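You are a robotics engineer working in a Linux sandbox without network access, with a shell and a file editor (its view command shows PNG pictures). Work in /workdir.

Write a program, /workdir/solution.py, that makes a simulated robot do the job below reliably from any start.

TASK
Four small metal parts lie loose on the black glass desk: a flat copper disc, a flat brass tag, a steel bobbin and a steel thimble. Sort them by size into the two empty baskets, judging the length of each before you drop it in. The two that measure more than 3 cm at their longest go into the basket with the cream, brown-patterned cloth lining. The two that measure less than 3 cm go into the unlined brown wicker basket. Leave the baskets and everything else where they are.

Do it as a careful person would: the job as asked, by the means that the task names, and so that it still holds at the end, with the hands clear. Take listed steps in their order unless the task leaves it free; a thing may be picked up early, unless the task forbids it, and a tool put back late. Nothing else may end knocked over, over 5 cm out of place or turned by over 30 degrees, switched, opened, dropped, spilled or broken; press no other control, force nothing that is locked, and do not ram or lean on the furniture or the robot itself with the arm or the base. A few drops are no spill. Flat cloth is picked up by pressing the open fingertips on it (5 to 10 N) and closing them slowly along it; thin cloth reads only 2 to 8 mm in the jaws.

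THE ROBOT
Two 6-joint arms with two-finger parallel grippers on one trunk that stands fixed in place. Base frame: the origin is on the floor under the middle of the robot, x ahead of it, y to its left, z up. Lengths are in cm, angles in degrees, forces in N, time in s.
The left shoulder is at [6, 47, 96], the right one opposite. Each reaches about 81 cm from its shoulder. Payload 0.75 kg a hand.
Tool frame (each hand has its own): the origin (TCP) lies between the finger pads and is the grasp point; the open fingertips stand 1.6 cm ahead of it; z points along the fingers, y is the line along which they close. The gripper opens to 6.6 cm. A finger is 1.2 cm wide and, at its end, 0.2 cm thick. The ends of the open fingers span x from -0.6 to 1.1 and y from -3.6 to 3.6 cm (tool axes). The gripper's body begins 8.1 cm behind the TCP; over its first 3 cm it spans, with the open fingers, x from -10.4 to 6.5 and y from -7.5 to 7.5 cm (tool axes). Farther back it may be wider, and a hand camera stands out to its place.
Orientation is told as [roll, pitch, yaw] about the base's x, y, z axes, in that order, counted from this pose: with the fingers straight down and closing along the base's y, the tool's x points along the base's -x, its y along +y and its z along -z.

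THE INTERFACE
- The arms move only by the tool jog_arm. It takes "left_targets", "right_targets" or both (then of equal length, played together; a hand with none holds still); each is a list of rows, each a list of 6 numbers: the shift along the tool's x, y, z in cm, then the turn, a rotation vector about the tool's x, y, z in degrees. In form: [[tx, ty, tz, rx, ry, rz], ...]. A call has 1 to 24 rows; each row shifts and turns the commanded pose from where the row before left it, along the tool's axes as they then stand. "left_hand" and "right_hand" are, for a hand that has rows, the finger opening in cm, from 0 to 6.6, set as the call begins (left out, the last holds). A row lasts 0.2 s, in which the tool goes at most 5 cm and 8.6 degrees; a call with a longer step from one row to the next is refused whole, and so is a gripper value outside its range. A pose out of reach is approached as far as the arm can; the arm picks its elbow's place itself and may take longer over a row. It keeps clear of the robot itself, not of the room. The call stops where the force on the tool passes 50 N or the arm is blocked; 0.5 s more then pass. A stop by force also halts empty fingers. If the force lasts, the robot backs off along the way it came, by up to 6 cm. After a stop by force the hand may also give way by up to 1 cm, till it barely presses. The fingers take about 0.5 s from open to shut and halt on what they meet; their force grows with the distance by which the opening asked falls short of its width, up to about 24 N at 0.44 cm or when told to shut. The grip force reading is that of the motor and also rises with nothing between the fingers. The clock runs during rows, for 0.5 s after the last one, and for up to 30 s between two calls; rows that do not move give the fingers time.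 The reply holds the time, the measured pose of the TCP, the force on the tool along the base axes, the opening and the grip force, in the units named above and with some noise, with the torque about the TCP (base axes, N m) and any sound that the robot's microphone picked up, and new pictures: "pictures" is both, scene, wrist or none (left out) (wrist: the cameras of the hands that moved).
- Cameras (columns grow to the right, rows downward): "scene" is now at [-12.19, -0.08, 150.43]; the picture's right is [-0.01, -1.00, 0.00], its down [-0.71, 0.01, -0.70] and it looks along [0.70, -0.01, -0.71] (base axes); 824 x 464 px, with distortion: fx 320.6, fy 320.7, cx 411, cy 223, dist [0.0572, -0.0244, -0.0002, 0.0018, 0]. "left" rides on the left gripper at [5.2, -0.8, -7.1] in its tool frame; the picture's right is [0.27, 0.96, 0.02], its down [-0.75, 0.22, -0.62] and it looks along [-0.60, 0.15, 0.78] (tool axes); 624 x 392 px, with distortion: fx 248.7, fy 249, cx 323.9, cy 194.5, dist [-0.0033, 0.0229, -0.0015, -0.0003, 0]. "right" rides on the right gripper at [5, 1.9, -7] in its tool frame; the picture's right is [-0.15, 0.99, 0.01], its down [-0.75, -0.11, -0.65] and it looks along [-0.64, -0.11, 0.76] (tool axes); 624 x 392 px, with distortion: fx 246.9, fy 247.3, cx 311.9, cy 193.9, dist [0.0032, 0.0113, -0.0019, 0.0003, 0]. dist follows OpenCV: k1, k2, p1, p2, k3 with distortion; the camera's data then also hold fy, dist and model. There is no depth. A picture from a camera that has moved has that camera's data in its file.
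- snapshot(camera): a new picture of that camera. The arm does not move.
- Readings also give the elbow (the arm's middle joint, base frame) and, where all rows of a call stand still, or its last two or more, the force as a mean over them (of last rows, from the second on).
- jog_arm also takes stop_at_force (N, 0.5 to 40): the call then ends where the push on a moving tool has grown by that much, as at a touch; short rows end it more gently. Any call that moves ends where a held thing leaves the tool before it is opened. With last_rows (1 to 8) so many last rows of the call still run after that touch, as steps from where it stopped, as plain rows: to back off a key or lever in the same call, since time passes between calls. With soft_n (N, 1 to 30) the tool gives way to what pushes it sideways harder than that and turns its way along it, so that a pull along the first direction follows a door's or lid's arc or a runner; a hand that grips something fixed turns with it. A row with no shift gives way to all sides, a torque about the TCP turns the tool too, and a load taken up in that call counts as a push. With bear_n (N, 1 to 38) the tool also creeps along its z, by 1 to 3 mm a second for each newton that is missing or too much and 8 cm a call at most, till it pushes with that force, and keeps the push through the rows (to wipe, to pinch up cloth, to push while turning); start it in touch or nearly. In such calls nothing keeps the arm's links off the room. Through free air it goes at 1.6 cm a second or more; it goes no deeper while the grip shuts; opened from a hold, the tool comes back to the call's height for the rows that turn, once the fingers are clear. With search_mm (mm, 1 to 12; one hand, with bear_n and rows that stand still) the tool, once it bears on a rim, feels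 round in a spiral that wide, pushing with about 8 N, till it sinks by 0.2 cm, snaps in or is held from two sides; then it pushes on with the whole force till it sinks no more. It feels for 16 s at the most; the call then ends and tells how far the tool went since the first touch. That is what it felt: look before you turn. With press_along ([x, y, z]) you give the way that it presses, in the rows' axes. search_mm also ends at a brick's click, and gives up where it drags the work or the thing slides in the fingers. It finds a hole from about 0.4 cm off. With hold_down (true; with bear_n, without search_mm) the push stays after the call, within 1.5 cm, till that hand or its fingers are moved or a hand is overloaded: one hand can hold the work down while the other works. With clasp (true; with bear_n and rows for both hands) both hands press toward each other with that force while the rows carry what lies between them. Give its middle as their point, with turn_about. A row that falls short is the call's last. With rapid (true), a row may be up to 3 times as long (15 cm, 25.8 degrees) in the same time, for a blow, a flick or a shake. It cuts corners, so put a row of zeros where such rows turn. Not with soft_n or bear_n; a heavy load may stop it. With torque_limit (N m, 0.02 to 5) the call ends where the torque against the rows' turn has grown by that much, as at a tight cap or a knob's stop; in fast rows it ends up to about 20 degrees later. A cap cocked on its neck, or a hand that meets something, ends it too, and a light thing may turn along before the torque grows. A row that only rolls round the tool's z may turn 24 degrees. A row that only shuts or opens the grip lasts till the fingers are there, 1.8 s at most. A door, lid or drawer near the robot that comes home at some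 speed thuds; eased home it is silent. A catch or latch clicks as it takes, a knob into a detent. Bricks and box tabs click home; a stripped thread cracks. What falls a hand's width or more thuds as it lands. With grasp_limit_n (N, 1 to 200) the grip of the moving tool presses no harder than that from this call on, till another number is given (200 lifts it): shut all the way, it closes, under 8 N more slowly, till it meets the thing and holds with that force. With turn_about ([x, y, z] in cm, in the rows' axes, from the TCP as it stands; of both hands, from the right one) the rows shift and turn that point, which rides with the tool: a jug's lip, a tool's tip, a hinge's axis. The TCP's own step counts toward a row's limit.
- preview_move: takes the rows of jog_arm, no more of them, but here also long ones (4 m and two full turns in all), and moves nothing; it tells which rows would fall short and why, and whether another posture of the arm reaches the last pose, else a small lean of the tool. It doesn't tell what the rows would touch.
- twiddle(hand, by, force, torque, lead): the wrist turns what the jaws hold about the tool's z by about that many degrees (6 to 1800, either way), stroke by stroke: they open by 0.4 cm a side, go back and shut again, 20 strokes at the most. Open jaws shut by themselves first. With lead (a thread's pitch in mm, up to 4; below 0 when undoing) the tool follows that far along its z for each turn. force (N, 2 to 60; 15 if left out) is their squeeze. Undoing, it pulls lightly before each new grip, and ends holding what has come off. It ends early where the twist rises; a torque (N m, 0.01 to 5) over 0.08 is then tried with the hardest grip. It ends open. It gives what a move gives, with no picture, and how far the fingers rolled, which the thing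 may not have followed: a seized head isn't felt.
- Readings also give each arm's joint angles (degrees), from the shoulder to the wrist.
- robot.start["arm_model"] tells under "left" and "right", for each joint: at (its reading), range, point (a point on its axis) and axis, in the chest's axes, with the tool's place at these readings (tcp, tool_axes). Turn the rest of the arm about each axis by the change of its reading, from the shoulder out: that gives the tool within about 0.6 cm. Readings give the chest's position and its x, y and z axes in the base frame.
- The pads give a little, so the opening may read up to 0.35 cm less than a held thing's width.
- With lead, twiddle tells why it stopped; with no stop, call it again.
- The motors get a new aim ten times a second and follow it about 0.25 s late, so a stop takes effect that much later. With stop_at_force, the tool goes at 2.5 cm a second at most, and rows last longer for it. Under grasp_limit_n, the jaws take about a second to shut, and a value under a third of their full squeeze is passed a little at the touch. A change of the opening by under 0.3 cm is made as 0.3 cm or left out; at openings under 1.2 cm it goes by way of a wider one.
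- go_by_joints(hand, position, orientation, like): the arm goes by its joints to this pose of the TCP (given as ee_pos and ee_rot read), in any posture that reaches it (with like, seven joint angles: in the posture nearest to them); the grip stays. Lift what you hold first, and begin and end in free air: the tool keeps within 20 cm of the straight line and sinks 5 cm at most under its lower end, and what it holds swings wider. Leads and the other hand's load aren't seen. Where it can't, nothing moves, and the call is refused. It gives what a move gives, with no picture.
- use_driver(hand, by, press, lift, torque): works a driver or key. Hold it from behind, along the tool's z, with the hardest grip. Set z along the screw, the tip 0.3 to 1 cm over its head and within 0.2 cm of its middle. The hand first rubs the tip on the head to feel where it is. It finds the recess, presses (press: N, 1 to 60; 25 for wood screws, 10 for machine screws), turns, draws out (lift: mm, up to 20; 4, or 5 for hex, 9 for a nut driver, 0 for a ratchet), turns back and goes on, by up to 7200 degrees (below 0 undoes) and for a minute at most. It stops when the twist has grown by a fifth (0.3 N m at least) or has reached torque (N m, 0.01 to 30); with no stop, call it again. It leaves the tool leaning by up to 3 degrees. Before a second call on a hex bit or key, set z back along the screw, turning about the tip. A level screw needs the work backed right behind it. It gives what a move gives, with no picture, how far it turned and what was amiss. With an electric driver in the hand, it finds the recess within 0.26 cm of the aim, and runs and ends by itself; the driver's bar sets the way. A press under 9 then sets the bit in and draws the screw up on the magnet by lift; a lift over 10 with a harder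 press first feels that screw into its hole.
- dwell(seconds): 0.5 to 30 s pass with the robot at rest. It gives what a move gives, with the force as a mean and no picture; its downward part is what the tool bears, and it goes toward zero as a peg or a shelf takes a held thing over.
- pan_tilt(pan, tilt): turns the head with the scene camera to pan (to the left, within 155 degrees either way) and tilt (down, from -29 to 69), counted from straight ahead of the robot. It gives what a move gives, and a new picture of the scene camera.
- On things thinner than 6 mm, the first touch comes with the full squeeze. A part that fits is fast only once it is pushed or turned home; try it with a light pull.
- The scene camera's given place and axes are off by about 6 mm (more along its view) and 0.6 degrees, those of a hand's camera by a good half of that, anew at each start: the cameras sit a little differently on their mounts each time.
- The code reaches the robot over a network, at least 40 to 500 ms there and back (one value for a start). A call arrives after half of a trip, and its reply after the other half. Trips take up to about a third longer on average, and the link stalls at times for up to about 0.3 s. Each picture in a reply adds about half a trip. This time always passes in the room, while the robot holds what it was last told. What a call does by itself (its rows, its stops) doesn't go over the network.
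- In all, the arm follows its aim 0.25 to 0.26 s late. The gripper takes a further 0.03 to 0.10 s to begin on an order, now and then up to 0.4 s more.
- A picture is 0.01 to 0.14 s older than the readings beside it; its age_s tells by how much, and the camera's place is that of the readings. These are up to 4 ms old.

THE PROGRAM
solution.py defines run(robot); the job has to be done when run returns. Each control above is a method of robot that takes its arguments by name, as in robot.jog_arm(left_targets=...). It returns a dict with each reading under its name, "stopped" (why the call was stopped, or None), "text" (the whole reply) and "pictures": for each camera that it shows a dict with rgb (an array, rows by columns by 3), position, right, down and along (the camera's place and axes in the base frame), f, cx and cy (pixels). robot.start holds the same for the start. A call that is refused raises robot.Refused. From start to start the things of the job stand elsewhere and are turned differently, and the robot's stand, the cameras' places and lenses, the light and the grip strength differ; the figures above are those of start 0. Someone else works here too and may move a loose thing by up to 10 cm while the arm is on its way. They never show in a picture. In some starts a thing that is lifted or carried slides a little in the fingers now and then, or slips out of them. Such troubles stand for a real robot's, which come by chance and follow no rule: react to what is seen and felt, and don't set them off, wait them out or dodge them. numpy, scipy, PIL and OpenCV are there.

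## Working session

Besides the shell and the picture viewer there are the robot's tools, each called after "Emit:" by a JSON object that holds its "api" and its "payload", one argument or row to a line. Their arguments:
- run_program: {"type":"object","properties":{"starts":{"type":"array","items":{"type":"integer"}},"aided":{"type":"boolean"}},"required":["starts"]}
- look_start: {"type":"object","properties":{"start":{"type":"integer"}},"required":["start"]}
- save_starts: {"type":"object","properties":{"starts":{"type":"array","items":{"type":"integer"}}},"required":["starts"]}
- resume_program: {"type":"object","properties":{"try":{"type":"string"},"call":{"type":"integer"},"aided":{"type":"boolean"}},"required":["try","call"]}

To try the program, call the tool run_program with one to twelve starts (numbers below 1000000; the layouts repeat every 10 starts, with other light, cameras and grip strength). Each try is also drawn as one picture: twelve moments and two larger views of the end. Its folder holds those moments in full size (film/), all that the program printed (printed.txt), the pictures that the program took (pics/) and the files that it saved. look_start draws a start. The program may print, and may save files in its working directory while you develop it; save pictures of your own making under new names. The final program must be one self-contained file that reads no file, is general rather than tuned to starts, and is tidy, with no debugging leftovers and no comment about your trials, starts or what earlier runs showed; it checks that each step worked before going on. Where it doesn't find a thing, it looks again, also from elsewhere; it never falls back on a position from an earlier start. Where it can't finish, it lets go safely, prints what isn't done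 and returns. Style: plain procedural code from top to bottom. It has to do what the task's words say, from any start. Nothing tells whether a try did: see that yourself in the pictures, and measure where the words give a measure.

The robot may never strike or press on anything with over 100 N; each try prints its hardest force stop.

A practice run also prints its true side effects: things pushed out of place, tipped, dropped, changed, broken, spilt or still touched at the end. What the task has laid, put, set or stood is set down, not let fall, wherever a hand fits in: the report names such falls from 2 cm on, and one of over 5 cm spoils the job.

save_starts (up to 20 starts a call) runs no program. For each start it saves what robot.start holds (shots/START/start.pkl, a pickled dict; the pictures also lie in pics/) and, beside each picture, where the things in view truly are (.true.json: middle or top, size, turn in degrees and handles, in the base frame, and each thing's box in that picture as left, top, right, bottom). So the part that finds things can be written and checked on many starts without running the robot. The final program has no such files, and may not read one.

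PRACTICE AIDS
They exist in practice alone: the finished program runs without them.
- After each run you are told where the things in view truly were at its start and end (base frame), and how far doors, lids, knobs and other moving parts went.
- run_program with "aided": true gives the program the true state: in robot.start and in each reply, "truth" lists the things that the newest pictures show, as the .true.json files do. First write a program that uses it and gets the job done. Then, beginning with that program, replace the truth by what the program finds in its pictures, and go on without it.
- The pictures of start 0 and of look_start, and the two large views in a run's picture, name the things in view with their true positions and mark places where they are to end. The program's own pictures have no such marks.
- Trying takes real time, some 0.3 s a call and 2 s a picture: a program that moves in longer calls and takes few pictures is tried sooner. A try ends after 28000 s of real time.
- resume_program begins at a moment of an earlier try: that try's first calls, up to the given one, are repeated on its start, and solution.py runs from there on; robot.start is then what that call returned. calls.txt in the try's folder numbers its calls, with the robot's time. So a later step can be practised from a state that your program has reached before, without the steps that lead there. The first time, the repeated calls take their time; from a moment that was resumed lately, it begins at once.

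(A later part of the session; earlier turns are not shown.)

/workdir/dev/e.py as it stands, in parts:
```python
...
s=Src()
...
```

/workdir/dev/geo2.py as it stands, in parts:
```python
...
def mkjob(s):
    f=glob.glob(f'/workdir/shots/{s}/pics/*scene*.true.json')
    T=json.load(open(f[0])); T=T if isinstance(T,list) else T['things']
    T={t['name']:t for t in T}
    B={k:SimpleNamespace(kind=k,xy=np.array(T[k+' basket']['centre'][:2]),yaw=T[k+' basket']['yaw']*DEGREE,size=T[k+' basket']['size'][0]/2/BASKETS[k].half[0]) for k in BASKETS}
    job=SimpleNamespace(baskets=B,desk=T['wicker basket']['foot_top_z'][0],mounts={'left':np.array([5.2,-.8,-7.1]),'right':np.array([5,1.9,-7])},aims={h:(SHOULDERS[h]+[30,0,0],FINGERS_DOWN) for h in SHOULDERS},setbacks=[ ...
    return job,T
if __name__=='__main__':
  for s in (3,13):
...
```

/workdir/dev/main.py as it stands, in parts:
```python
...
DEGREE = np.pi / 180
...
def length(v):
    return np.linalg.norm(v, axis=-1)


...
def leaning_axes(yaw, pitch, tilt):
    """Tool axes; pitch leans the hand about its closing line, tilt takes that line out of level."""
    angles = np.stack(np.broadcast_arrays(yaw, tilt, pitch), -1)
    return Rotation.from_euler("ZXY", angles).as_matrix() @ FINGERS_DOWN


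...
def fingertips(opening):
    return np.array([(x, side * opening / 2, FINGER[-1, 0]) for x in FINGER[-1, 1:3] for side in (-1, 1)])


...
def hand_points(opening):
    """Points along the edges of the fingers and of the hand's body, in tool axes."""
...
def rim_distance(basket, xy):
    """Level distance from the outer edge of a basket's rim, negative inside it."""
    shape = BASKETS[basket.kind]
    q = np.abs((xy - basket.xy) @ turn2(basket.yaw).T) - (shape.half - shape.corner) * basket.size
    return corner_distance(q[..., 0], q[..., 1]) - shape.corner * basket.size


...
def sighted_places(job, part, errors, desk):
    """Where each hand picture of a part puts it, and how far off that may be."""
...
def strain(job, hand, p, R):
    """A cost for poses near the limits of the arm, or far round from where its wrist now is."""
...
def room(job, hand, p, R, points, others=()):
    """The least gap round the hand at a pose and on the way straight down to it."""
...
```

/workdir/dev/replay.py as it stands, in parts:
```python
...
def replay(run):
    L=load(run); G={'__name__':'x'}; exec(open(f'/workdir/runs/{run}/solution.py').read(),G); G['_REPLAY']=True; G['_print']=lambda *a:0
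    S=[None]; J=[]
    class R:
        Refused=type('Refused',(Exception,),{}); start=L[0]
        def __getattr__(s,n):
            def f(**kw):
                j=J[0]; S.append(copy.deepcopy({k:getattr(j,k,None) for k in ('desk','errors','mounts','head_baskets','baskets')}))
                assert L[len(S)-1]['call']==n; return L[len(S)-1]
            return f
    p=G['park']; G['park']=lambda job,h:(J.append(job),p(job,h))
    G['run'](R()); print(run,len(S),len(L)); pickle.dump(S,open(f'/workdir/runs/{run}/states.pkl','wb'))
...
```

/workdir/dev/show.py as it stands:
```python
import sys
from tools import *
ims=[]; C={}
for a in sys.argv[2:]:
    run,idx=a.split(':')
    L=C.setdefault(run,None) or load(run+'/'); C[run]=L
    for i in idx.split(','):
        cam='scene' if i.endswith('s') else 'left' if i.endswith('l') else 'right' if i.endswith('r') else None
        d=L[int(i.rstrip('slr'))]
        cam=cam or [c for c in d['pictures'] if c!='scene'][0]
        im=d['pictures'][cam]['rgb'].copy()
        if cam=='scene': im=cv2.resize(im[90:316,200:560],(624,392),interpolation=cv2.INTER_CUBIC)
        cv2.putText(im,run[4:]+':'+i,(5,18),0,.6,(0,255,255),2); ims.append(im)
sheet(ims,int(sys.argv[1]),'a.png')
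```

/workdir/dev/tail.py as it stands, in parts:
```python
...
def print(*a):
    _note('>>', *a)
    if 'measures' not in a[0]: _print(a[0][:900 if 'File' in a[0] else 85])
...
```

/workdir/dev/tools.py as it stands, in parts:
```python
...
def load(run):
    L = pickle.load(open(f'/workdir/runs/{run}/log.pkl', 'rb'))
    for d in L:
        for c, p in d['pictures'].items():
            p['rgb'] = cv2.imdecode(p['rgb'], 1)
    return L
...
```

```bash
cd /workdir/dev; grep -h 'TRUE MOVE.*basket \[' ../runs/0{07,08,09,12}*/notes.txt -H | grep -v -e fob -e disc -e bobbin -e thimble | cut -c9-200; grep -v -e File -e '~' ../runs/012_start23/notes.txt | head -24 | cut -c1-160; python show.py 3 012_start23:34,35,36,37s,38,45
```

```text
008_start7/notes.txt:  8    TRUE MOVE inspect/measure wicker basket [59.1, -15.1, 84.2] [65.4, -13.4, 84.2] [19.0, 24.0, 11.5] -62.00
009_start3/notes.txt:222    TRUE MOVE locate_baskets lined basket [63.9, 30.5, 83.0] [63.6, 31.1, 83.0] [21.0, 18.0, 8.5] 0.00
012_start23/notes.txt: 38    TRUE MOVE inspect/measure lined basket [63.9, 30.4, 83.1] [61.6, 28.5, 83.1] [21.3, 18.3, 8.6] 3.00
  3 head l [ 0.8 -0.3] q0.89 w [ 0.8 -0.6] q0.94
  6   sight [-0.09 -0.09] 2.32 2.32 h 19.06
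  7   sight [0.19 0.06] 2.25 2.25 h 18.84
  9   sight [0.08 0.45] 2.34 2.30 h 7.97
  9     cal steel bobbin [-0.17  0.12] desk -0.16 [-0.3  0.3 -0.5  1.   1.  -2. ]
  9 inspect left [41.1 18.4] steel bobbin [-0.17  0.12] 2.19 2.19 2 True l [-0.1 -0.2] q0.89 w [-0.2 -0.1] q0.94
 23   touch [ 0.22 -0.22  0.25] [ 0.1 -0.8  0. ] [6.1, -4.7, 13.4]
 32    TRUE MOVE  steel bobbin [41.1, 18.4, 79.4] [42.1, 18.0, 79.4] [2.1, 2.1, 1.2] -54.00
 35   sight [0.06 0.16] 2.25 1.94 h 16.87
 36   sight [ 0.11 -0.05] 2.03 1.99 h 19.00
 38    TRUE MOVE inspect/measure lined basket [63.9, 30.4, 83.1] [61.6, 28.5, 83.1] [21.3, 18.3, 8.6] 3.00
 38   sight [0.03 0.09] 2.06 1.94 h 14.49
 38     cal thimble [-0.12  0.13] desk -0.30 [-0.4  0.2 -0.4  1.5  0.9 -0.8]
 38 inspect left [66.4 18.6] thimble [-0.12  0.13] 2.00 1.94 1 False l [2.4 1.8] q0.89 w [ 0.  -0.1] q0.94
 51   touch [0.05 0.03 0.64] [ 0.3 -0.4  0.1] [-22.3, 17.2, 7.8]
 60    TRUE MOVE  thimble [66.4, 18.6, 80.0] [67.0, 19.5, 80.0] [2.0, 2.0, 2.3] 129.00
 63   sight MISS h 17.34
 64   sight [ 0.62 -0.69] 1.62 1.25 h 19.10
 65 >> solution.py", line 1158, in drag
    part=get(n)
    part=inspect(job,hand,np.array(_T[n]['centre'][:2])); job.survey = survey_desk(job)
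    t = _time.process_time(); out = f(*a, **k); after(out, _time.process_time() - t, *a, **k); return out
    part = measure(job, hand, shape)
    t = _time.process_time(); out = f(*a, **k); after(out, _time.process_time() - t, *a, **k); return out
```

View /workdir/dev/a.png

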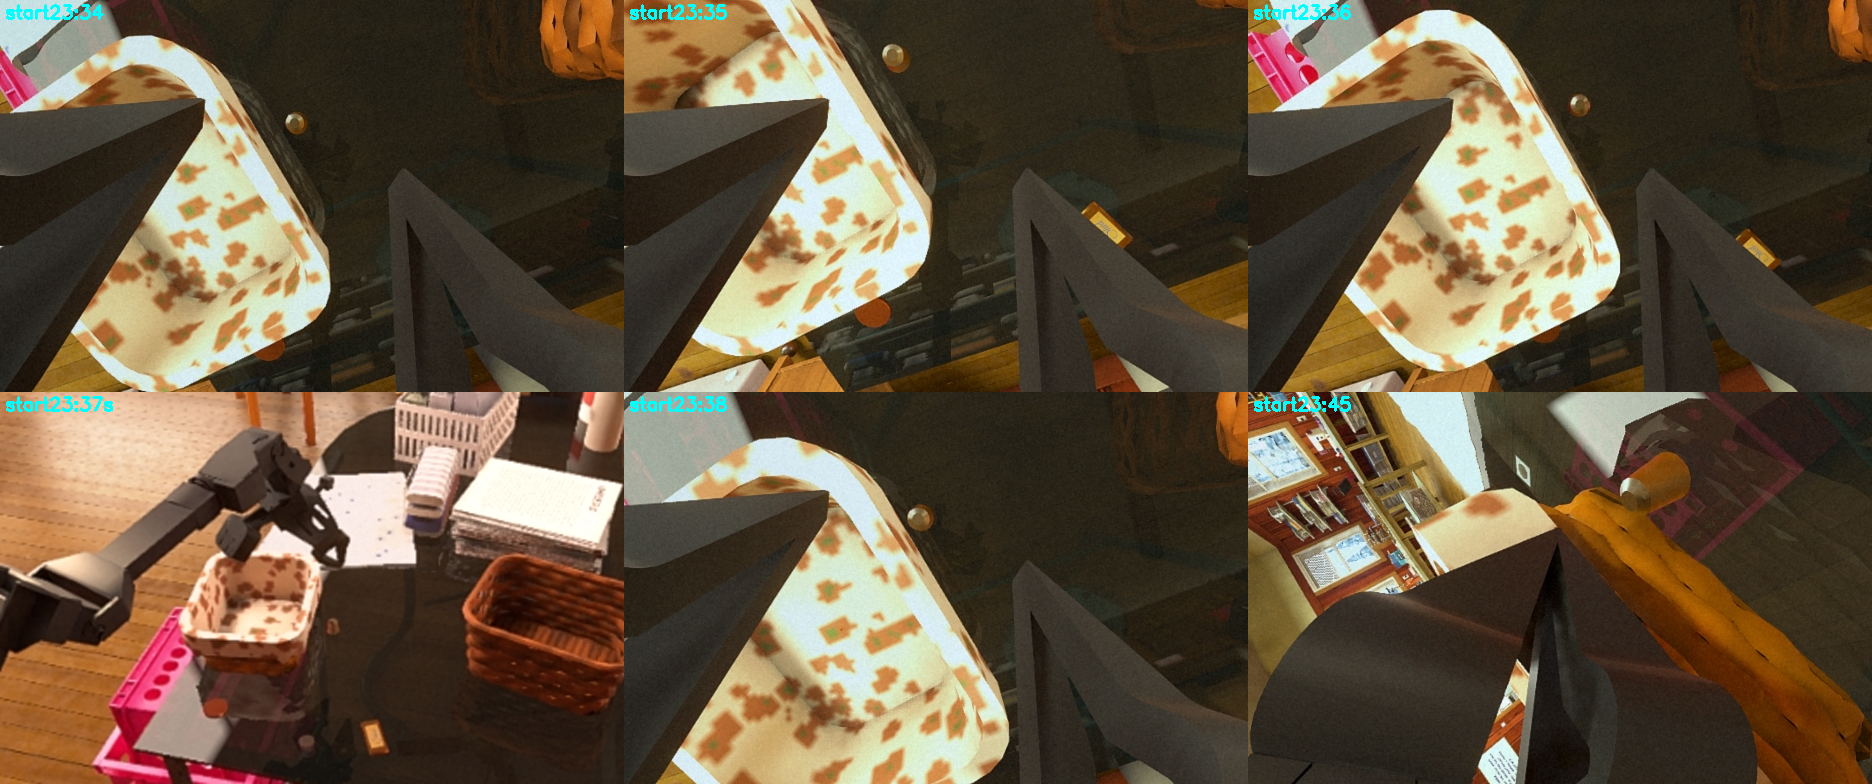

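```bash
cd /workdir/dev; cat > geo3.py <<'E'
from geo2 import *
job,T=mkjob(3)
for top in (0.35,1.7):
 for xy in ((66.4,18.6),(66.4,19.8),(66.4,20.6),(66.4,21.4),(60,20.6),(53,30),(54,22.5),(54.5,-5.5),(51,-12)):
  xy=np.array(xy); print(top,xy,min(rim_distance(b,xy) for b in job.baskets.values()).round(1),end=': ')
  hand='left' if xy[1]>0 else 'right'
  for op in (0,3,6.6):
    pts=hand_points(op); corners=fingertips(op+.5)
    def pose(yaw,pitch,tilt):
        R=leaning_axes(yaw,pitch,tilt)
        c=corners[(R[...,2,:]@corners.T).argmin(-1)]
        return np.r_[xy,job.desk+top]-np.einsum('...ij,...j->...i',R,c),R
    def cost(*x):
        p,R=pose(*x)
        return strain(job,hand,p,R)*.3-np.minimum(room(job,hand,p,R,pts),2.5)
    best=min((differential_evolution(lambda x:cost(*x),[(-np.pi,np.pi),(-55*DEGREE,55*DEGREE),(-50*DEGREE,50*DEGREE)],popsize=40,maxiter=50,seed=k,tol=0,polish=False,vectorized=True,updating='deferred') for k in range(2)),key=lambda r:r.fun)
    p,R=pose(*best.x)
    print('| op',op,(best.x[:3]/DEGREE).round(),room(job,hand,p,R,pts).round(2),end=' ')
  print()
E
python geo3.py
```

```text
0.35 [66.4 18.6] 2.7: | op 0 [ 71. -35. -37.] 1.64 | op 3 [ 70. -37. -42.] 1.69 | op 6.6 [-131.   46.   34.] 1.25 
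0.35 [66.4 19.8] 1.5: | op 0 [ 67. -43. -36.] 0.8 | op 3 [-123.   47.   33.] 0.24 | op 6.6 [-126.   49.   38.] 0.66 
0.35 [66.4 20.6] 0.7: | op 0 [  7. -40.  22.] 0.1 | op 3 [-100.   26.   38.] -0.1 | op 6.6 [-127.   52.   38.] 0.04 
0.35 [66.4 21.4] -0.1: | op 0 [-148.   47.    0.] -0.38 | op 3 [-146.   49.    5.] -0.57 | op 6.6 [-25. -30.   8.] -0.06 
0.35 [60.  20.6] 0.5: | op 0 [-65.  -0.  50.] 0.39 | op 3 [-148.   49.    0.] 0.22 | op 6.6 [-151.   49.    0.] 0.21 
0.35 [53 30] 0.3: | op 0 [-33.   0.  50.] 0.07 | op 3 [ 62. -55.   0.] 0.0 | op 6.6 [-79.  17.  10.] 0.26 
0.35 [54.  22.5] 0.4: | op 0 [-95.  -0.  50.] 0.16 | op 3 [-16. -55.  -0.] 0.1 | op 6.6 [-18. -55.  -0.] 0.12 
0.35 [54.5 -5.5] 2.5: | op 0 [102.  -0. -44.] 2.33 | op 3 [ 12. -47.   0.] 2.19 | op 6.6 [ 12. -47.   0.] 2.19 
0.35 [ 51 -12] 3.2: | op 0 [ 70.  -7. -32.] 2.73 | op 3 [ 12. -32.   0.] 2.5 | op 6.6 [ 21. -34.   0.] 2.5 
1.7 [66.4 18.6] 2.7: | op 0 [ 65. -44. -38.] 1.94 | op 3 [ 76. -37. -49.] 1.94 | op 6.6 [-127.   51.   41.] 1.76 
1.7 [66.4 19.8] 1.5: | op 0 [175.  39. -41.] 1.13 | op 3 [-127.   50.   31.] 0.87 | op 6.6 [-129.   55.   39.] 0.85 
1.7 [66.4 20.6] 0.7: | op 0 [-180.   45.  -42.] 0.36 | op 3 [-131.   53.   26.] 0.13 | op 6.6 [  2. -19.   1.] 0.14 
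1.7 [66.4 21.4] -0.1: | op 0 [171.  40. -50.] -0.38 | op 3 [-147.   54.    4.] -0.38 | op 6.6 [-27. -32.  11.] -0.06 
1.7 [60.  20.6] 0.5: | op 0 [-66.  -0.  50.] 0.4 | op 3 [-151.   53.    0.] 0.27 | op 6.6 [  1. -14.   7.] 0.4 
1.7 [53 30] 0.3: | op 0 [-33.   0.  50.] 0.07 | op 3 [-115.   54.   -0.] 0.02 | op 6.6 [-72.  28.  15.] 0.26 
1.7 [54.  22.5] 0.4: | op 0 [-15. -42.  50.] 0.14 | op 3 [167.  54.   0.] 0.07 | op 6.6 [-156.   55.  -32.] 0.01 
1.7 [54.5 -5.5] 2.5: | op 0 [107.  -0. -50.] 2.38 | op 3 [ 18. -53.   0.] 2.29 | op 6.6 [ 18. -53.   0.] 2.29 
1.7 [ 51 -12] 3.2: | op 0 [ 69.  10. -37.] 2.76 | op 3 [159.  42. -36.] 2.5 | op 6.6 [160.  45. -41.] 2.53 
```

```bash
cd /workdir/dev; cat > fp.py <<'E'
import sys,copy
from tools import *
np.set_printoptions(precision=2, suppress=True, linewidth=220)
def replay(run):
    L=load(run); G={'__name__':'x'}; exec(open(f'/workdir/runs/{run}/solution.py').read(),G); G['_REPLAY']=True; G['_print']=lambda *a:0
    S=[None]; out=[]
    class R:
        Refused=type('Refused',(Exception,),{}); start=L[0]
        def __getattr__(s,n):
            def f(**kw):
                S.append(0); assert L[len(S)-1]['call']==n; return L[len(S)-1]
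            return f
    m=G['measure']
    def meas(job,h,shape):
        i0=len(S)-1
        st=copy.deepcopy({k:getattr(job,k) for k in ('desk','errors','mounts','baskets','parts','touches')})
        part=m(job,h,shape)
        n,e=G['_near'](part.xy if part else shape.xy)
        out.append(dict(run=run,i0=i0,i1=len(S)-1,state=st,hand=h,shape=shape,part=copy.deepcopy(part),name=n if np.hypot(*e)<2.5 else 'FALSE',after=copy.deepcopy({k:getattr(job,k) for k in ('desk','errors','mounts','baskets')})))
        return part
    G['measure']=meas
    G['run'](R()); print(run,len(S),len(L)); pickle.dump(out,open(f'/workdir/runs/{run}/meas.pkl','wb'))
for r in sys.argv[1:]: replay(r)
E
(python fp.py 009_start3 009_start2 009_start7 012_start33 & python fp.py 009_start8 009_start6 012_start3 012_start13 012_start23; wait)
cat > fp2.py <<'E'
import pickle,glob
from main import *
np.set_printoptions(precision=2, suppress=True, linewidth=220)
rows=[]
for f in sorted(glob.glob('/workdir/runs/*/meas.pkl')):
    for m in pickle.load(open(f,'rb')):
        part=m['part']
        if not part:
            if m['name']!='FALSE': print('missed',m['run'],m['i0'],m['name'])
            continue
        job=SimpleNamespace(**m['after'])
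        pl,d=sighted_places(job,part,job.errors,job.desk)
        hs=np.arange(-4,10,.1); sp=[np.sqrt(np.var(sighted_places(job,part,job.errors,job.desk+h)[0],0).sum()) for h in hs]
        rows.append('%-12s %s %3d n%d spread %.2f max %.2f h %.1f sp %.2f head %d first %d w %s l %s'%(m['name'],m['run'],m['i1'],len(pl),np.sqrt(np.var(pl,0).sum()),length(pl-pl.mean(0)).max(),hs[np.argmin(sp)]+part.middle,min(sp),bool(part.from_head),not any(p.hand==m['hand'] for p in m['state']['parts']),np.array([s.width for s in part.shapes]),np.array([s.length for s in part.shapes])))
print('\n'.join(sorted(rows)))
E
python fp2.py
```

```text
009_start8 447 447
009_start6 213 213
012_start3 40 40
012_start13 56 56
012_start23 66 66
009_start3 548 548
009_start2 220 220
009_start7 242 242
012_start33 80 80
FALSE        009_start3 310 n3 spread 0.70 max 0.83 h 9.2 sp 0.09 head 0 first 0 w [1.5  1.38 1.33] l [1.56 1.5  2.21]
FALSE        009_start3 319 n3 spread 0.69 max 0.81 h 9.2 sp 0.08 head 0 first 0 w [1.62 1.49 1.27] l [1.62 1.63 2.18]
FALSE        009_start3 349 n4 spread 0.23 max 0.34 h -1.0 sp 0.05 head 0 first 0 w [1.99 2.02 1.81 1.81] l [2.01 2.05 2.02 1.94]
FALSE        009_start3 374 n4 spread 0.21 max 0.31 h -0.7 sp 0.06 head 0 first 0 w [1.93 1.88 1.93 1.74] l [1.94 2.1  2.02 1.96]
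FALSE        009_start3 400 n3 spread 0.09 max 0.09 h -0.2 sp 0.03 head 0 first 0 w [2.   1.96 1.9 ] l [2.02 2.03 1.99]
FALSE        009_start3 426 n4 spread 0.20 max 0.32 h -0.6 sp 0.05 head 0 first 0 w [1.89 1.9  1.92 1.87] l [1.96 2.19 1.93 2.07]
FALSE        009_start3 491 n3 spread 0.69 max 0.88 h 8.7 sp 0.03 head 0 first 0 w [1.33 1.24 1.33] l [2.08 1.99 2.34]
FALSE        009_start3 500 n3 spread 0.92 max 1.14 h 8.7 sp 0.10 head 0 first 0 w [1.56 1.33 1.31] l [1.56 2.08 2.27]
FALSE        009_start3 520 n3 spread 1.14 max 1.37 h 9.6 sp 0.29 head 0 first 0 w [1.81 1.81 2.06] l [2.88 2.94 5.5 ]
FALSE        009_start6  97 n4 spread 0.03 max 0.04 h 0.5 sp 0.02 head 0 first 0 w [1.49 1.54 1.32 1.45] l [3.62 3.83 3.67 3.84]
FALSE        009_start6 106 n4 spread 0.02 max 0.02 h 0.4 sp 0.01 head 0 first 0 w [1.46 1.54 1.37 1.41] l [3.6  3.88 3.71 3.84]
FALSE        009_start6 115 n4 spread 0.04 max 0.05 h 0.4 sp 0.03 head 0 first 0 w [1.55 1.45 1.45 1.37] l [3.75 3.75 3.8  3.71]
FALSE        009_start6 124 n4 spread 0.03 max 0.05 h 0.3 sp 0.03 head 0 first 0 w [1.5  1.54 1.46 1.37] l [3.66 3.88 3.84 3.76]
FALSE        009_start8 293 n4 spread 0.31 max 0.41 h -0.8 sp 0.09 head 0 first 0 w [1.81 1.94 1.85 1.8 ] l [2.12 2.05 2.05 1.93]
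FALSE        009_start8 310 n4 spread 0.22 max 0.32 h -0.3 sp 0.07 head 0 first 0 w [1.84 2.   1.86 1.85] l [2.11 2.05 1.98 1.98]
FALSE        009_start8 338 n4 spread 0.33 max 0.47 h -0.8 sp 0.10 head 0 first 0 w [1.87 1.98 1.91 1.83] l [2.1  1.99 2.1  2.02]
FALSE        009_start8 365 n3 spread 0.10 max 0.13 h -0.7 sp 0.05 head 0 first 0 w [2.02 1.91 1.75] l [2.09 1.99 1.94]
brass fob    009_start2   8 n4 spread 0.01 max 0.01 h 0.4 sp 0.01 head 1 first 1 w [2.95 2.98 2.98 2.93] l [6.34 6.4  6.34 6.36]
brass fob    009_start3   8 n4 spread 0.01 max 0.01 h 0.3 sp 0.01 head 1 first 1 w [2.77 2.84 2.76 2.81] l [6.2  6.24 6.14 6.29]
brass fob    009_start3  25 n4 spread 0.02 max 0.03 h 0.3 sp 0.02 head 1 first 0 w [2.74 2.72 2.73 2.69] l [6.1  6.03 6.09 6.03]
brass fob    009_start6  25 n4 spread 0.03 max 0.03 h 0.4 sp 0.03 head 0 first 0 w [2.73 2.87 2.89 2.51] l [6.18 6.06 6.08 5.5 ]
brass fob    009_start7   8 n4 spread 0.02 max 0.03 h 0.4 sp 0.02 head 1 first 1 w [2.91 2.87 2.87 2.88] l [6.24 6.21 6.28 6.26]
brass fob    009_start8   9 n4 spread 0.03 max 0.04 h 0.3 sp 0.03 head 1 first 1 w [2.67 2.66 2.68 2.56] l [6.14 6.01 6.18 5.97]
brass fob    009_start8  37 n4 spread 0.02 max 0.04 h 0.3 sp 0.02 head 1 first 0 w [2.57 2.49 2.68 2.68] l [6.03 6.02 5.99 6.04]
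brass fob    009_start8 183 n4 spread 0.03 max 0.04 h 0.2 sp 0.03 head 1 first 0 w [2.47 2.58 2.64 2.5 ] l [5.98 6.05 5.99 5.86]
brass fob    009_start8 221 n4 spread 0.02 max 0.03 h 0.2 sp 0.02 head 1 first 0 w [2.67 2.53 2.63 2.6 ] l [6.02 6.06 5.96 5.98]
brass fob    009_start8 232 n4 spread 0.05 max 0.07 h -0.1 sp 0.03 head 1 first 0 w [2.57 2.52 2.67 2.51] l [6.05 6.05 5.97 5.95]
copper disc  009_start2 104 n4 spread 0.04 max 0.06 h 0.2 sp 0.03 head 1 first 0 w [3.62 3.71 3.65 3.5 ] l [3.62 3.71 3.71 3.56]
copper disc  009_start3 148 n4 spread 0.04 max 0.07 h 0.2 sp 0.04 head 0 first 0 w [3.44 3.55 3.56 3.44] l [3.62 3.63 3.62 3.56]
copper disc  009_start6 135 n4 spread 0.04 max 0.06 h 0.3 sp 0.04 head 1 first 0 w [3.69 3.76 3.63 3.56] l [3.69 3.76 3.83 3.62]
copper disc  009_start7  36 n4 spread 0.02 max 0.03 h 0.1 sp 0.01 head 1 first 0 w [3.56 3.58 3.54 3.56] l [3.75 3.67 3.62 3.69]
copper disc  009_start8 169 n4 spread 0.04 max 0.06 h 0.2 sp 0.04 head 1 first 0 w [3.62 3.62 3.58 3.5 ] l [3.62 3.62 3.66 3.56]
copper disc  009_start8 194 n4 spread 0.04 max 0.07 h 0.2 sp 0.04 head 1 first 0 w [3.63 3.66 3.62 3.49] l [3.66 3.68 3.69 3.55]
steel bobbin 009_start2  44 n4 spread 0.02 max 0.03 h 1.1 sp 0.02 head 1 first 1 w [2.25 2.32 2.25 2.25] l [2.31 2.35 2.31 2.3 ]
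steel bobbin 009_start3  63 n4 spread 0.03 max 0.04 h 0.9 sp 0.02 head 1 first 0 w [2.19 2.21 2.19 2.25] l [2.25 2.34 2.31 2.25]
steel bobbin 009_start3 103 n4 spread 0.03 max 0.05 h 0.8 sp 0.02 head 1 first 0 w [2.21 2.19 2.25 2.25] l [2.21 2.44 2.25 2.25]
steel bobbin 009_start3 111 n4 spread 0.03 max 0.04 h 1.2 sp 0.03 head 1 first 1 w [2.34 2.43 2.25 2.25] l [2.39 2.43 2.38 2.31]
steel bobbin 009_start6   8 n4 spread 0.02 max 0.02 h 1.2 sp 0.02 head 1 first 1 w [2.31 2.31 2.21 2.31] l [2.31 2.38 2.43 2.31]
steel bobbin 009_start6  63 n4 spread 0.06 max 0.09 h 0.9 sp 0.04 head 1 first 0 w [2.34 2.31 2.34 2.21] l [2.83 2.44 2.34 2.25]
steel bobbin 009_start7  72 n4 spread 0.02 max 0.04 h 1.1 sp 0.02 head 1 first 1 w [2.12 2.25 2.12 2.19] l [2.19 2.25 2.19 2.19]
steel bobbin 009_start8  47 n4 spread 0.03 max 0.05 h 1.1 sp 0.03 head 1 first 0 w [2.25 2.25 2.19 2.25] l [2.25 2.38 2.31 2.31]
steel bobbin 009_start8  56 n4 spread 0.05 max 0.08 h 0.7 sp 0.03 head 1 first 1 w [2.   1.94 2.   2.12] l [2.06 2.12 2.06 2.12]
steel bobbin 012_start13   9 n4 spread 0.03 max 0.05 h 1.4 sp 0.01 head 1 first 1 w [2.25 2.31 2.31 2.3 ] l [2.31 2.31 2.31 2.39]
steel bobbin 012_start23   9 n4 spread 0.03 max 0.04 h 1.3 sp 0.02 head 1 first 1 w [2.25 2.32 2.25 2.3 ] l [2.25 2.32 2.25 2.34]
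steel bobbin 012_start3   9 n4 spread 0.02 max 0.03 h 1.1 sp 0.02 head 1 first 1 w [2.32 2.25 2.31 2.39] l [2.35 2.38 2.31 2.39]
steel bobbin 012_start33   9 n4 spread 0.03 max 0.04 h 1.3 sp 0.02 head 1 first 1 w [2.25 2.31 2.25 2.25] l [2.31 2.31 2.31 2.31]
thimble      009_start2  80 n4 spread 0.04 max 0.06 h 0.7 sp 0.02 head 1 first 0 w [2.   2.06 2.   1.94] l [2.   2.25 2.19 2.  ]
thimble      009_start2 138 n4 spread 0.03 max 0.03 h 0.9 sp 0.02 head 0 first 0 w [2.   2.06 2.   1.94] l [2.06 2.31 2.   1.99]
thimble      009_start2 177 n4 spread 0.07 max 0.09 h 0.5 sp 0.05 head 1 first 0 w [1.99 2.03 1.98 1.88] l [2.03 2.21 2.08 1.94]
thimble      009_start2 186 n4 spread 0.09 max 0.13 h 0.3 sp 0.04 head 1 first 0 w [1.94 2.08 2.01 1.9 ] l [2.   2.25 2.04 1.94]
thimble      009_start3 183 n4 spread 0.05 max 0.07 h 0.9 sp 0.05 head 1 first 0 w [1.81 1.7  1.81 1.81] l [1.86 2.17 1.86 1.88]
thimble      009_start3 204 n4 spread 0.05 max 0.07 h 0.7 sp 0.03 head 1 first 0 w [1.87 1.93 2.06 1.82] l [1.94 2.24 2.12 1.89]
thimble      009_start3 227 n4 spread 0.04 max 0.06 h 0.7 sp 0.02 head 1 first 0 w [1.94 1.81 2.04 1.72] l [1.94 2.19 2.04 1.86]
thimble      009_start3 250 n4 spread 0.04 max 0.07 h 0.8 sp 0.03 head 1 first 0 w [1.81 1.88 1.81 1.81] l [1.86 2.25 1.94 1.9 ]
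thimble      009_start6 178 n4 spread 0.09 max 0.14 h 0.4 sp 0.02 head 0 first 0 w [1.81 2.   1.88 1.81] l [1.94 2.19 2.12 1.88]
thimble      009_start7 108 n4 spread 0.11 max 0.16 h 0.2 sp 0.04 head 0 first 0 w [1.81 1.79 1.81 1.77] l [1.88 2.1  1.88 1.81]
thimble      009_start7 147 n4 spread 0.07 max 0.11 h 0.4 sp 0.03 head 1 first 0 w [1.81 1.81 1.81 1.69] l [1.88 2.06 1.88 1.81]
thimble      009_start7 156 n4 spread 0.10 max 0.15 h 0.3 sp 0.05 head 1 first 0 w [1.81 1.94 1.81 1.81] l [2.   1.94 2.   1.86]
thimble      009_start8  89 n4 spread 0.06 max 0.07 h 0.5 sp 0.04 head 1 first 0 w [1.94 1.98 1.99 1.88] l [1.94 2.18 2.03 1.94]
thimble      009_start8 127 n4 spread 0.05 max 0.08 h 0.8 sp 0.04 head 1 first 0 w [2.   2.   1.88 1.88] l [2.   2.19 2.   2.12]
thimble      009_start8 136 n4 spread 0.07 max 0.09 h 0.5 sp 0.03 head 1 first 0 w [1.94 1.81 2.   1.98] l [2.06 2.08 2.   1.98]
thimble      012_start13  39 n4 spread 0.02 max 0.03 h 1.0 sp 0.02 head 1 first 0 w [1.91 2.1  1.99 1.94] l [1.98 2.24 2.08 1.99]
thimble      012_start23  38 n4 spread 0.03 max 0.04 h 1.2 sp 0.03 head 0 first 0 w [1.94 1.94 1.99 1.94] l [2.   2.25 2.03 2.06]
thimble      012_start3  39 n4 spread 0.05 max 0.08 h 0.9 sp 0.05 head 1 first 0 w [1.76 1.87 2.03 1.81] l [2.06 2.24 2.12 1.88]
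thimble      012_start33  37 n4 spread 0.03 max 0.05 h 0.9 sp 0.03 head 1 first 0 w [2.   2.12 1.93 1.87] l [2.06 2.31 2.04 1.98]
thimble      012_start33  47 n4 spread 0.04 max 0.04 h 1.1 sp 0.04 head 1 first 0 w [1.94 2.19 1.88 1.99] l [2.17 2.19 1.94 2.03]
thimble      012_start33  79 n4 spread 0.04 max 0.05 h 0.9 sp 0.03 head 0 first 0 w [1.81 2.15 2.06 1.88] l [1.94 2.35 2.12 1.94]
```

```bash
cd /workdir/dev; grep -v -e ' sight ' -e '   cal ' -e release ../runs/009_start6/notes.txt | sed -n 1,50p | cut -c1-170; python show.py 3 009_start6:0s,25,93,95,97,178
```

```text
  3 head l [1.  2.6] q0.89 w [1.1 1.8] q0.95
  8 inspect left [30.75 50.  ] steel bobbin [-0.24  0.12] 2.34 2.30 1 True l [1.1 2.1] q0.89 w [1.2 1.4] q0.95
  8   grasp left [14.  6. -0.] gap 4.48 price 0.26 t 0.10
  8   grasp right [ 93. -50. -20.] gap 0.91 price inf t 0.26
  8 >> A part measures 2.3 cm, so it belongs in the wicker basket.
  8   grasp left [14.  6. -0.] gap 4.48 price 0.26 t 0.11
 15    TRUE MOVE pick_up steel bobbin [30.9, 48.8, 79.2] [39.2, 47.8, 79.2] [2.1, 2.1, 1.2] -162.00
 15 >> Looking again: the part no longer shows where it was.
 20 head l [0.9 2. ] q0.90 w [1.  1.4] q0.95
 25 inspect left [51.  51.5] brass fob [-0.04  0.31] 5.52 2.52 0 False l [1.1 2.1] q0.90 w [1.2 1.4] q0.95
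 25   grasp left [-125.    3.    0.] gap 5.88 price 0.38 t 0.07
 25   grasp right [ 63. -50.   0.] gap 1.21 price inf t 0.12
 25 >> A part measures 5.5 cm, so it belongs in the lined basket.
 25   grasp left [-125.    3.    0.] gap 5.88 price 0.38 t 0.07
 41   touch [ 0.05  0.06 -0.54] [-0.1 -0.2 -0.1] [4.9, 0.7, 11.2]
 42 PICKED 2.49 32.90
 47    TRUE MOVE put_in_basket brass fob [64.9, 67.8, 90.0] [66.0, 67.9, 84.5] [6.0, 2.6, 0.4] -94.00
 52 PUT {'lined': 1, 'wicker': 0}
 57    TRUE MOVE locate_baskets brass fob [66.0, 67.9, 84.5] [65.9, 67.7, 79.2] [6.0, 2.6, 0.4] -93.00
 57 head l [1.1 2. ] q0.91 w [1.  1.4] q0.96
 58 inspect left [24.  70.5] None
 63 inspect left [49.5  55.25] steel bobbin [-0.32 -0.01] 2.25 2.25 1 True l [1.2 1.9] q0.91 w [1.2 1.2] q0.96
 63   grasp left [-48.   5.  -0.] gap 4.50 price 0.26 t 0.10
 63   grasp right [ 55. -50.  20.] gap 0.91 price inf t 0.26
 63 >> A part measures 2.2 cm, so it belongs in the wicker basket.
 63   grasp left [-48.   5.  -0.] gap 4.50 price 0.26 t 0.10
 76   touch [0.13 0.08 0.04] [-0.2 -0.2  0.5] [1.8, -1.2, 14.7]
 77 PICKED 1.91 33.30
 82    TRUE MOVE put_in_basket steel bobbin [64.4, 18.2, 93.6] [65.6, 17.7, 84.9] [2.1, 2.1, 1.2] -169.00
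 87 PUT {'lined': 1, 'wicker': 1}
 92    TRUE MOVE locate_baskets steel bobbin [65.6, 17.7, 84.9] [70.4, 12.9, 79.6] [2.1, 2.1, 1.2] 102.00
 92 head l [1.2 1.9] q0.91 w [1.1 1.2] q0.95
 97 inspect left [74.5  49.25] brass fob [ 12.58 -10.06] 3.75 1.37 5 False l [1.1 1.8] q0.91 w [1.  1.2] q0.95
 97   grasp left [164.  50.   0.] gap -1.25 price inf t 0.33
 97   grasp right [ 60. -50.   0.] gap 1.21 price inf t 0.31
 97 >> A part measures 3.8 cm, so it belongs in the lined basket.
 97   grasp left [164.  50.   0.] gap -1.25 price inf t 0.33
 97 >> Looking again: no hand can get at the part.
101 head l [1.1 1.8] q0.91 w [1.1 1.2] q0.95
106 inspect left [74.5  49.25] brass fob [ 12.6  -10.07] 3.84 1.41 2 False l [1.2 1.9] q0.91 w [1.1 1.2] q0.95
106   grasp left [164.  50.   0.] gap -1.27 price inf t 0.21
106   grasp right [ 60. -50.   0.] gap 1.21 price inf t 0.20
106 >> A part measures 3.8 cm, so it belongs in the lined basket.
106   grasp left [164.  50.   0.] gap -1.27 price inf t 0.20
106 >> Looking again: no hand can get at the part.
110 head l [1.2 1.8] q0.91 w [1.1 1.2] q0.95
115 inspect left [74.25 49.  ] brass fob [ 12.55 -10.06] 3.71 1.33 3 False l [1.1 1.8] q0.91 w [1.  1.2] q0.95
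115   grasp left [163.  50.   0.] gap -1.24 price inf t 0.28
115   grasp right [ 61. -50.   0.] gap 1.21 price inf t 0.29
115 >> A part measures 3.7 cm, so it belongs in the lined basket.
```

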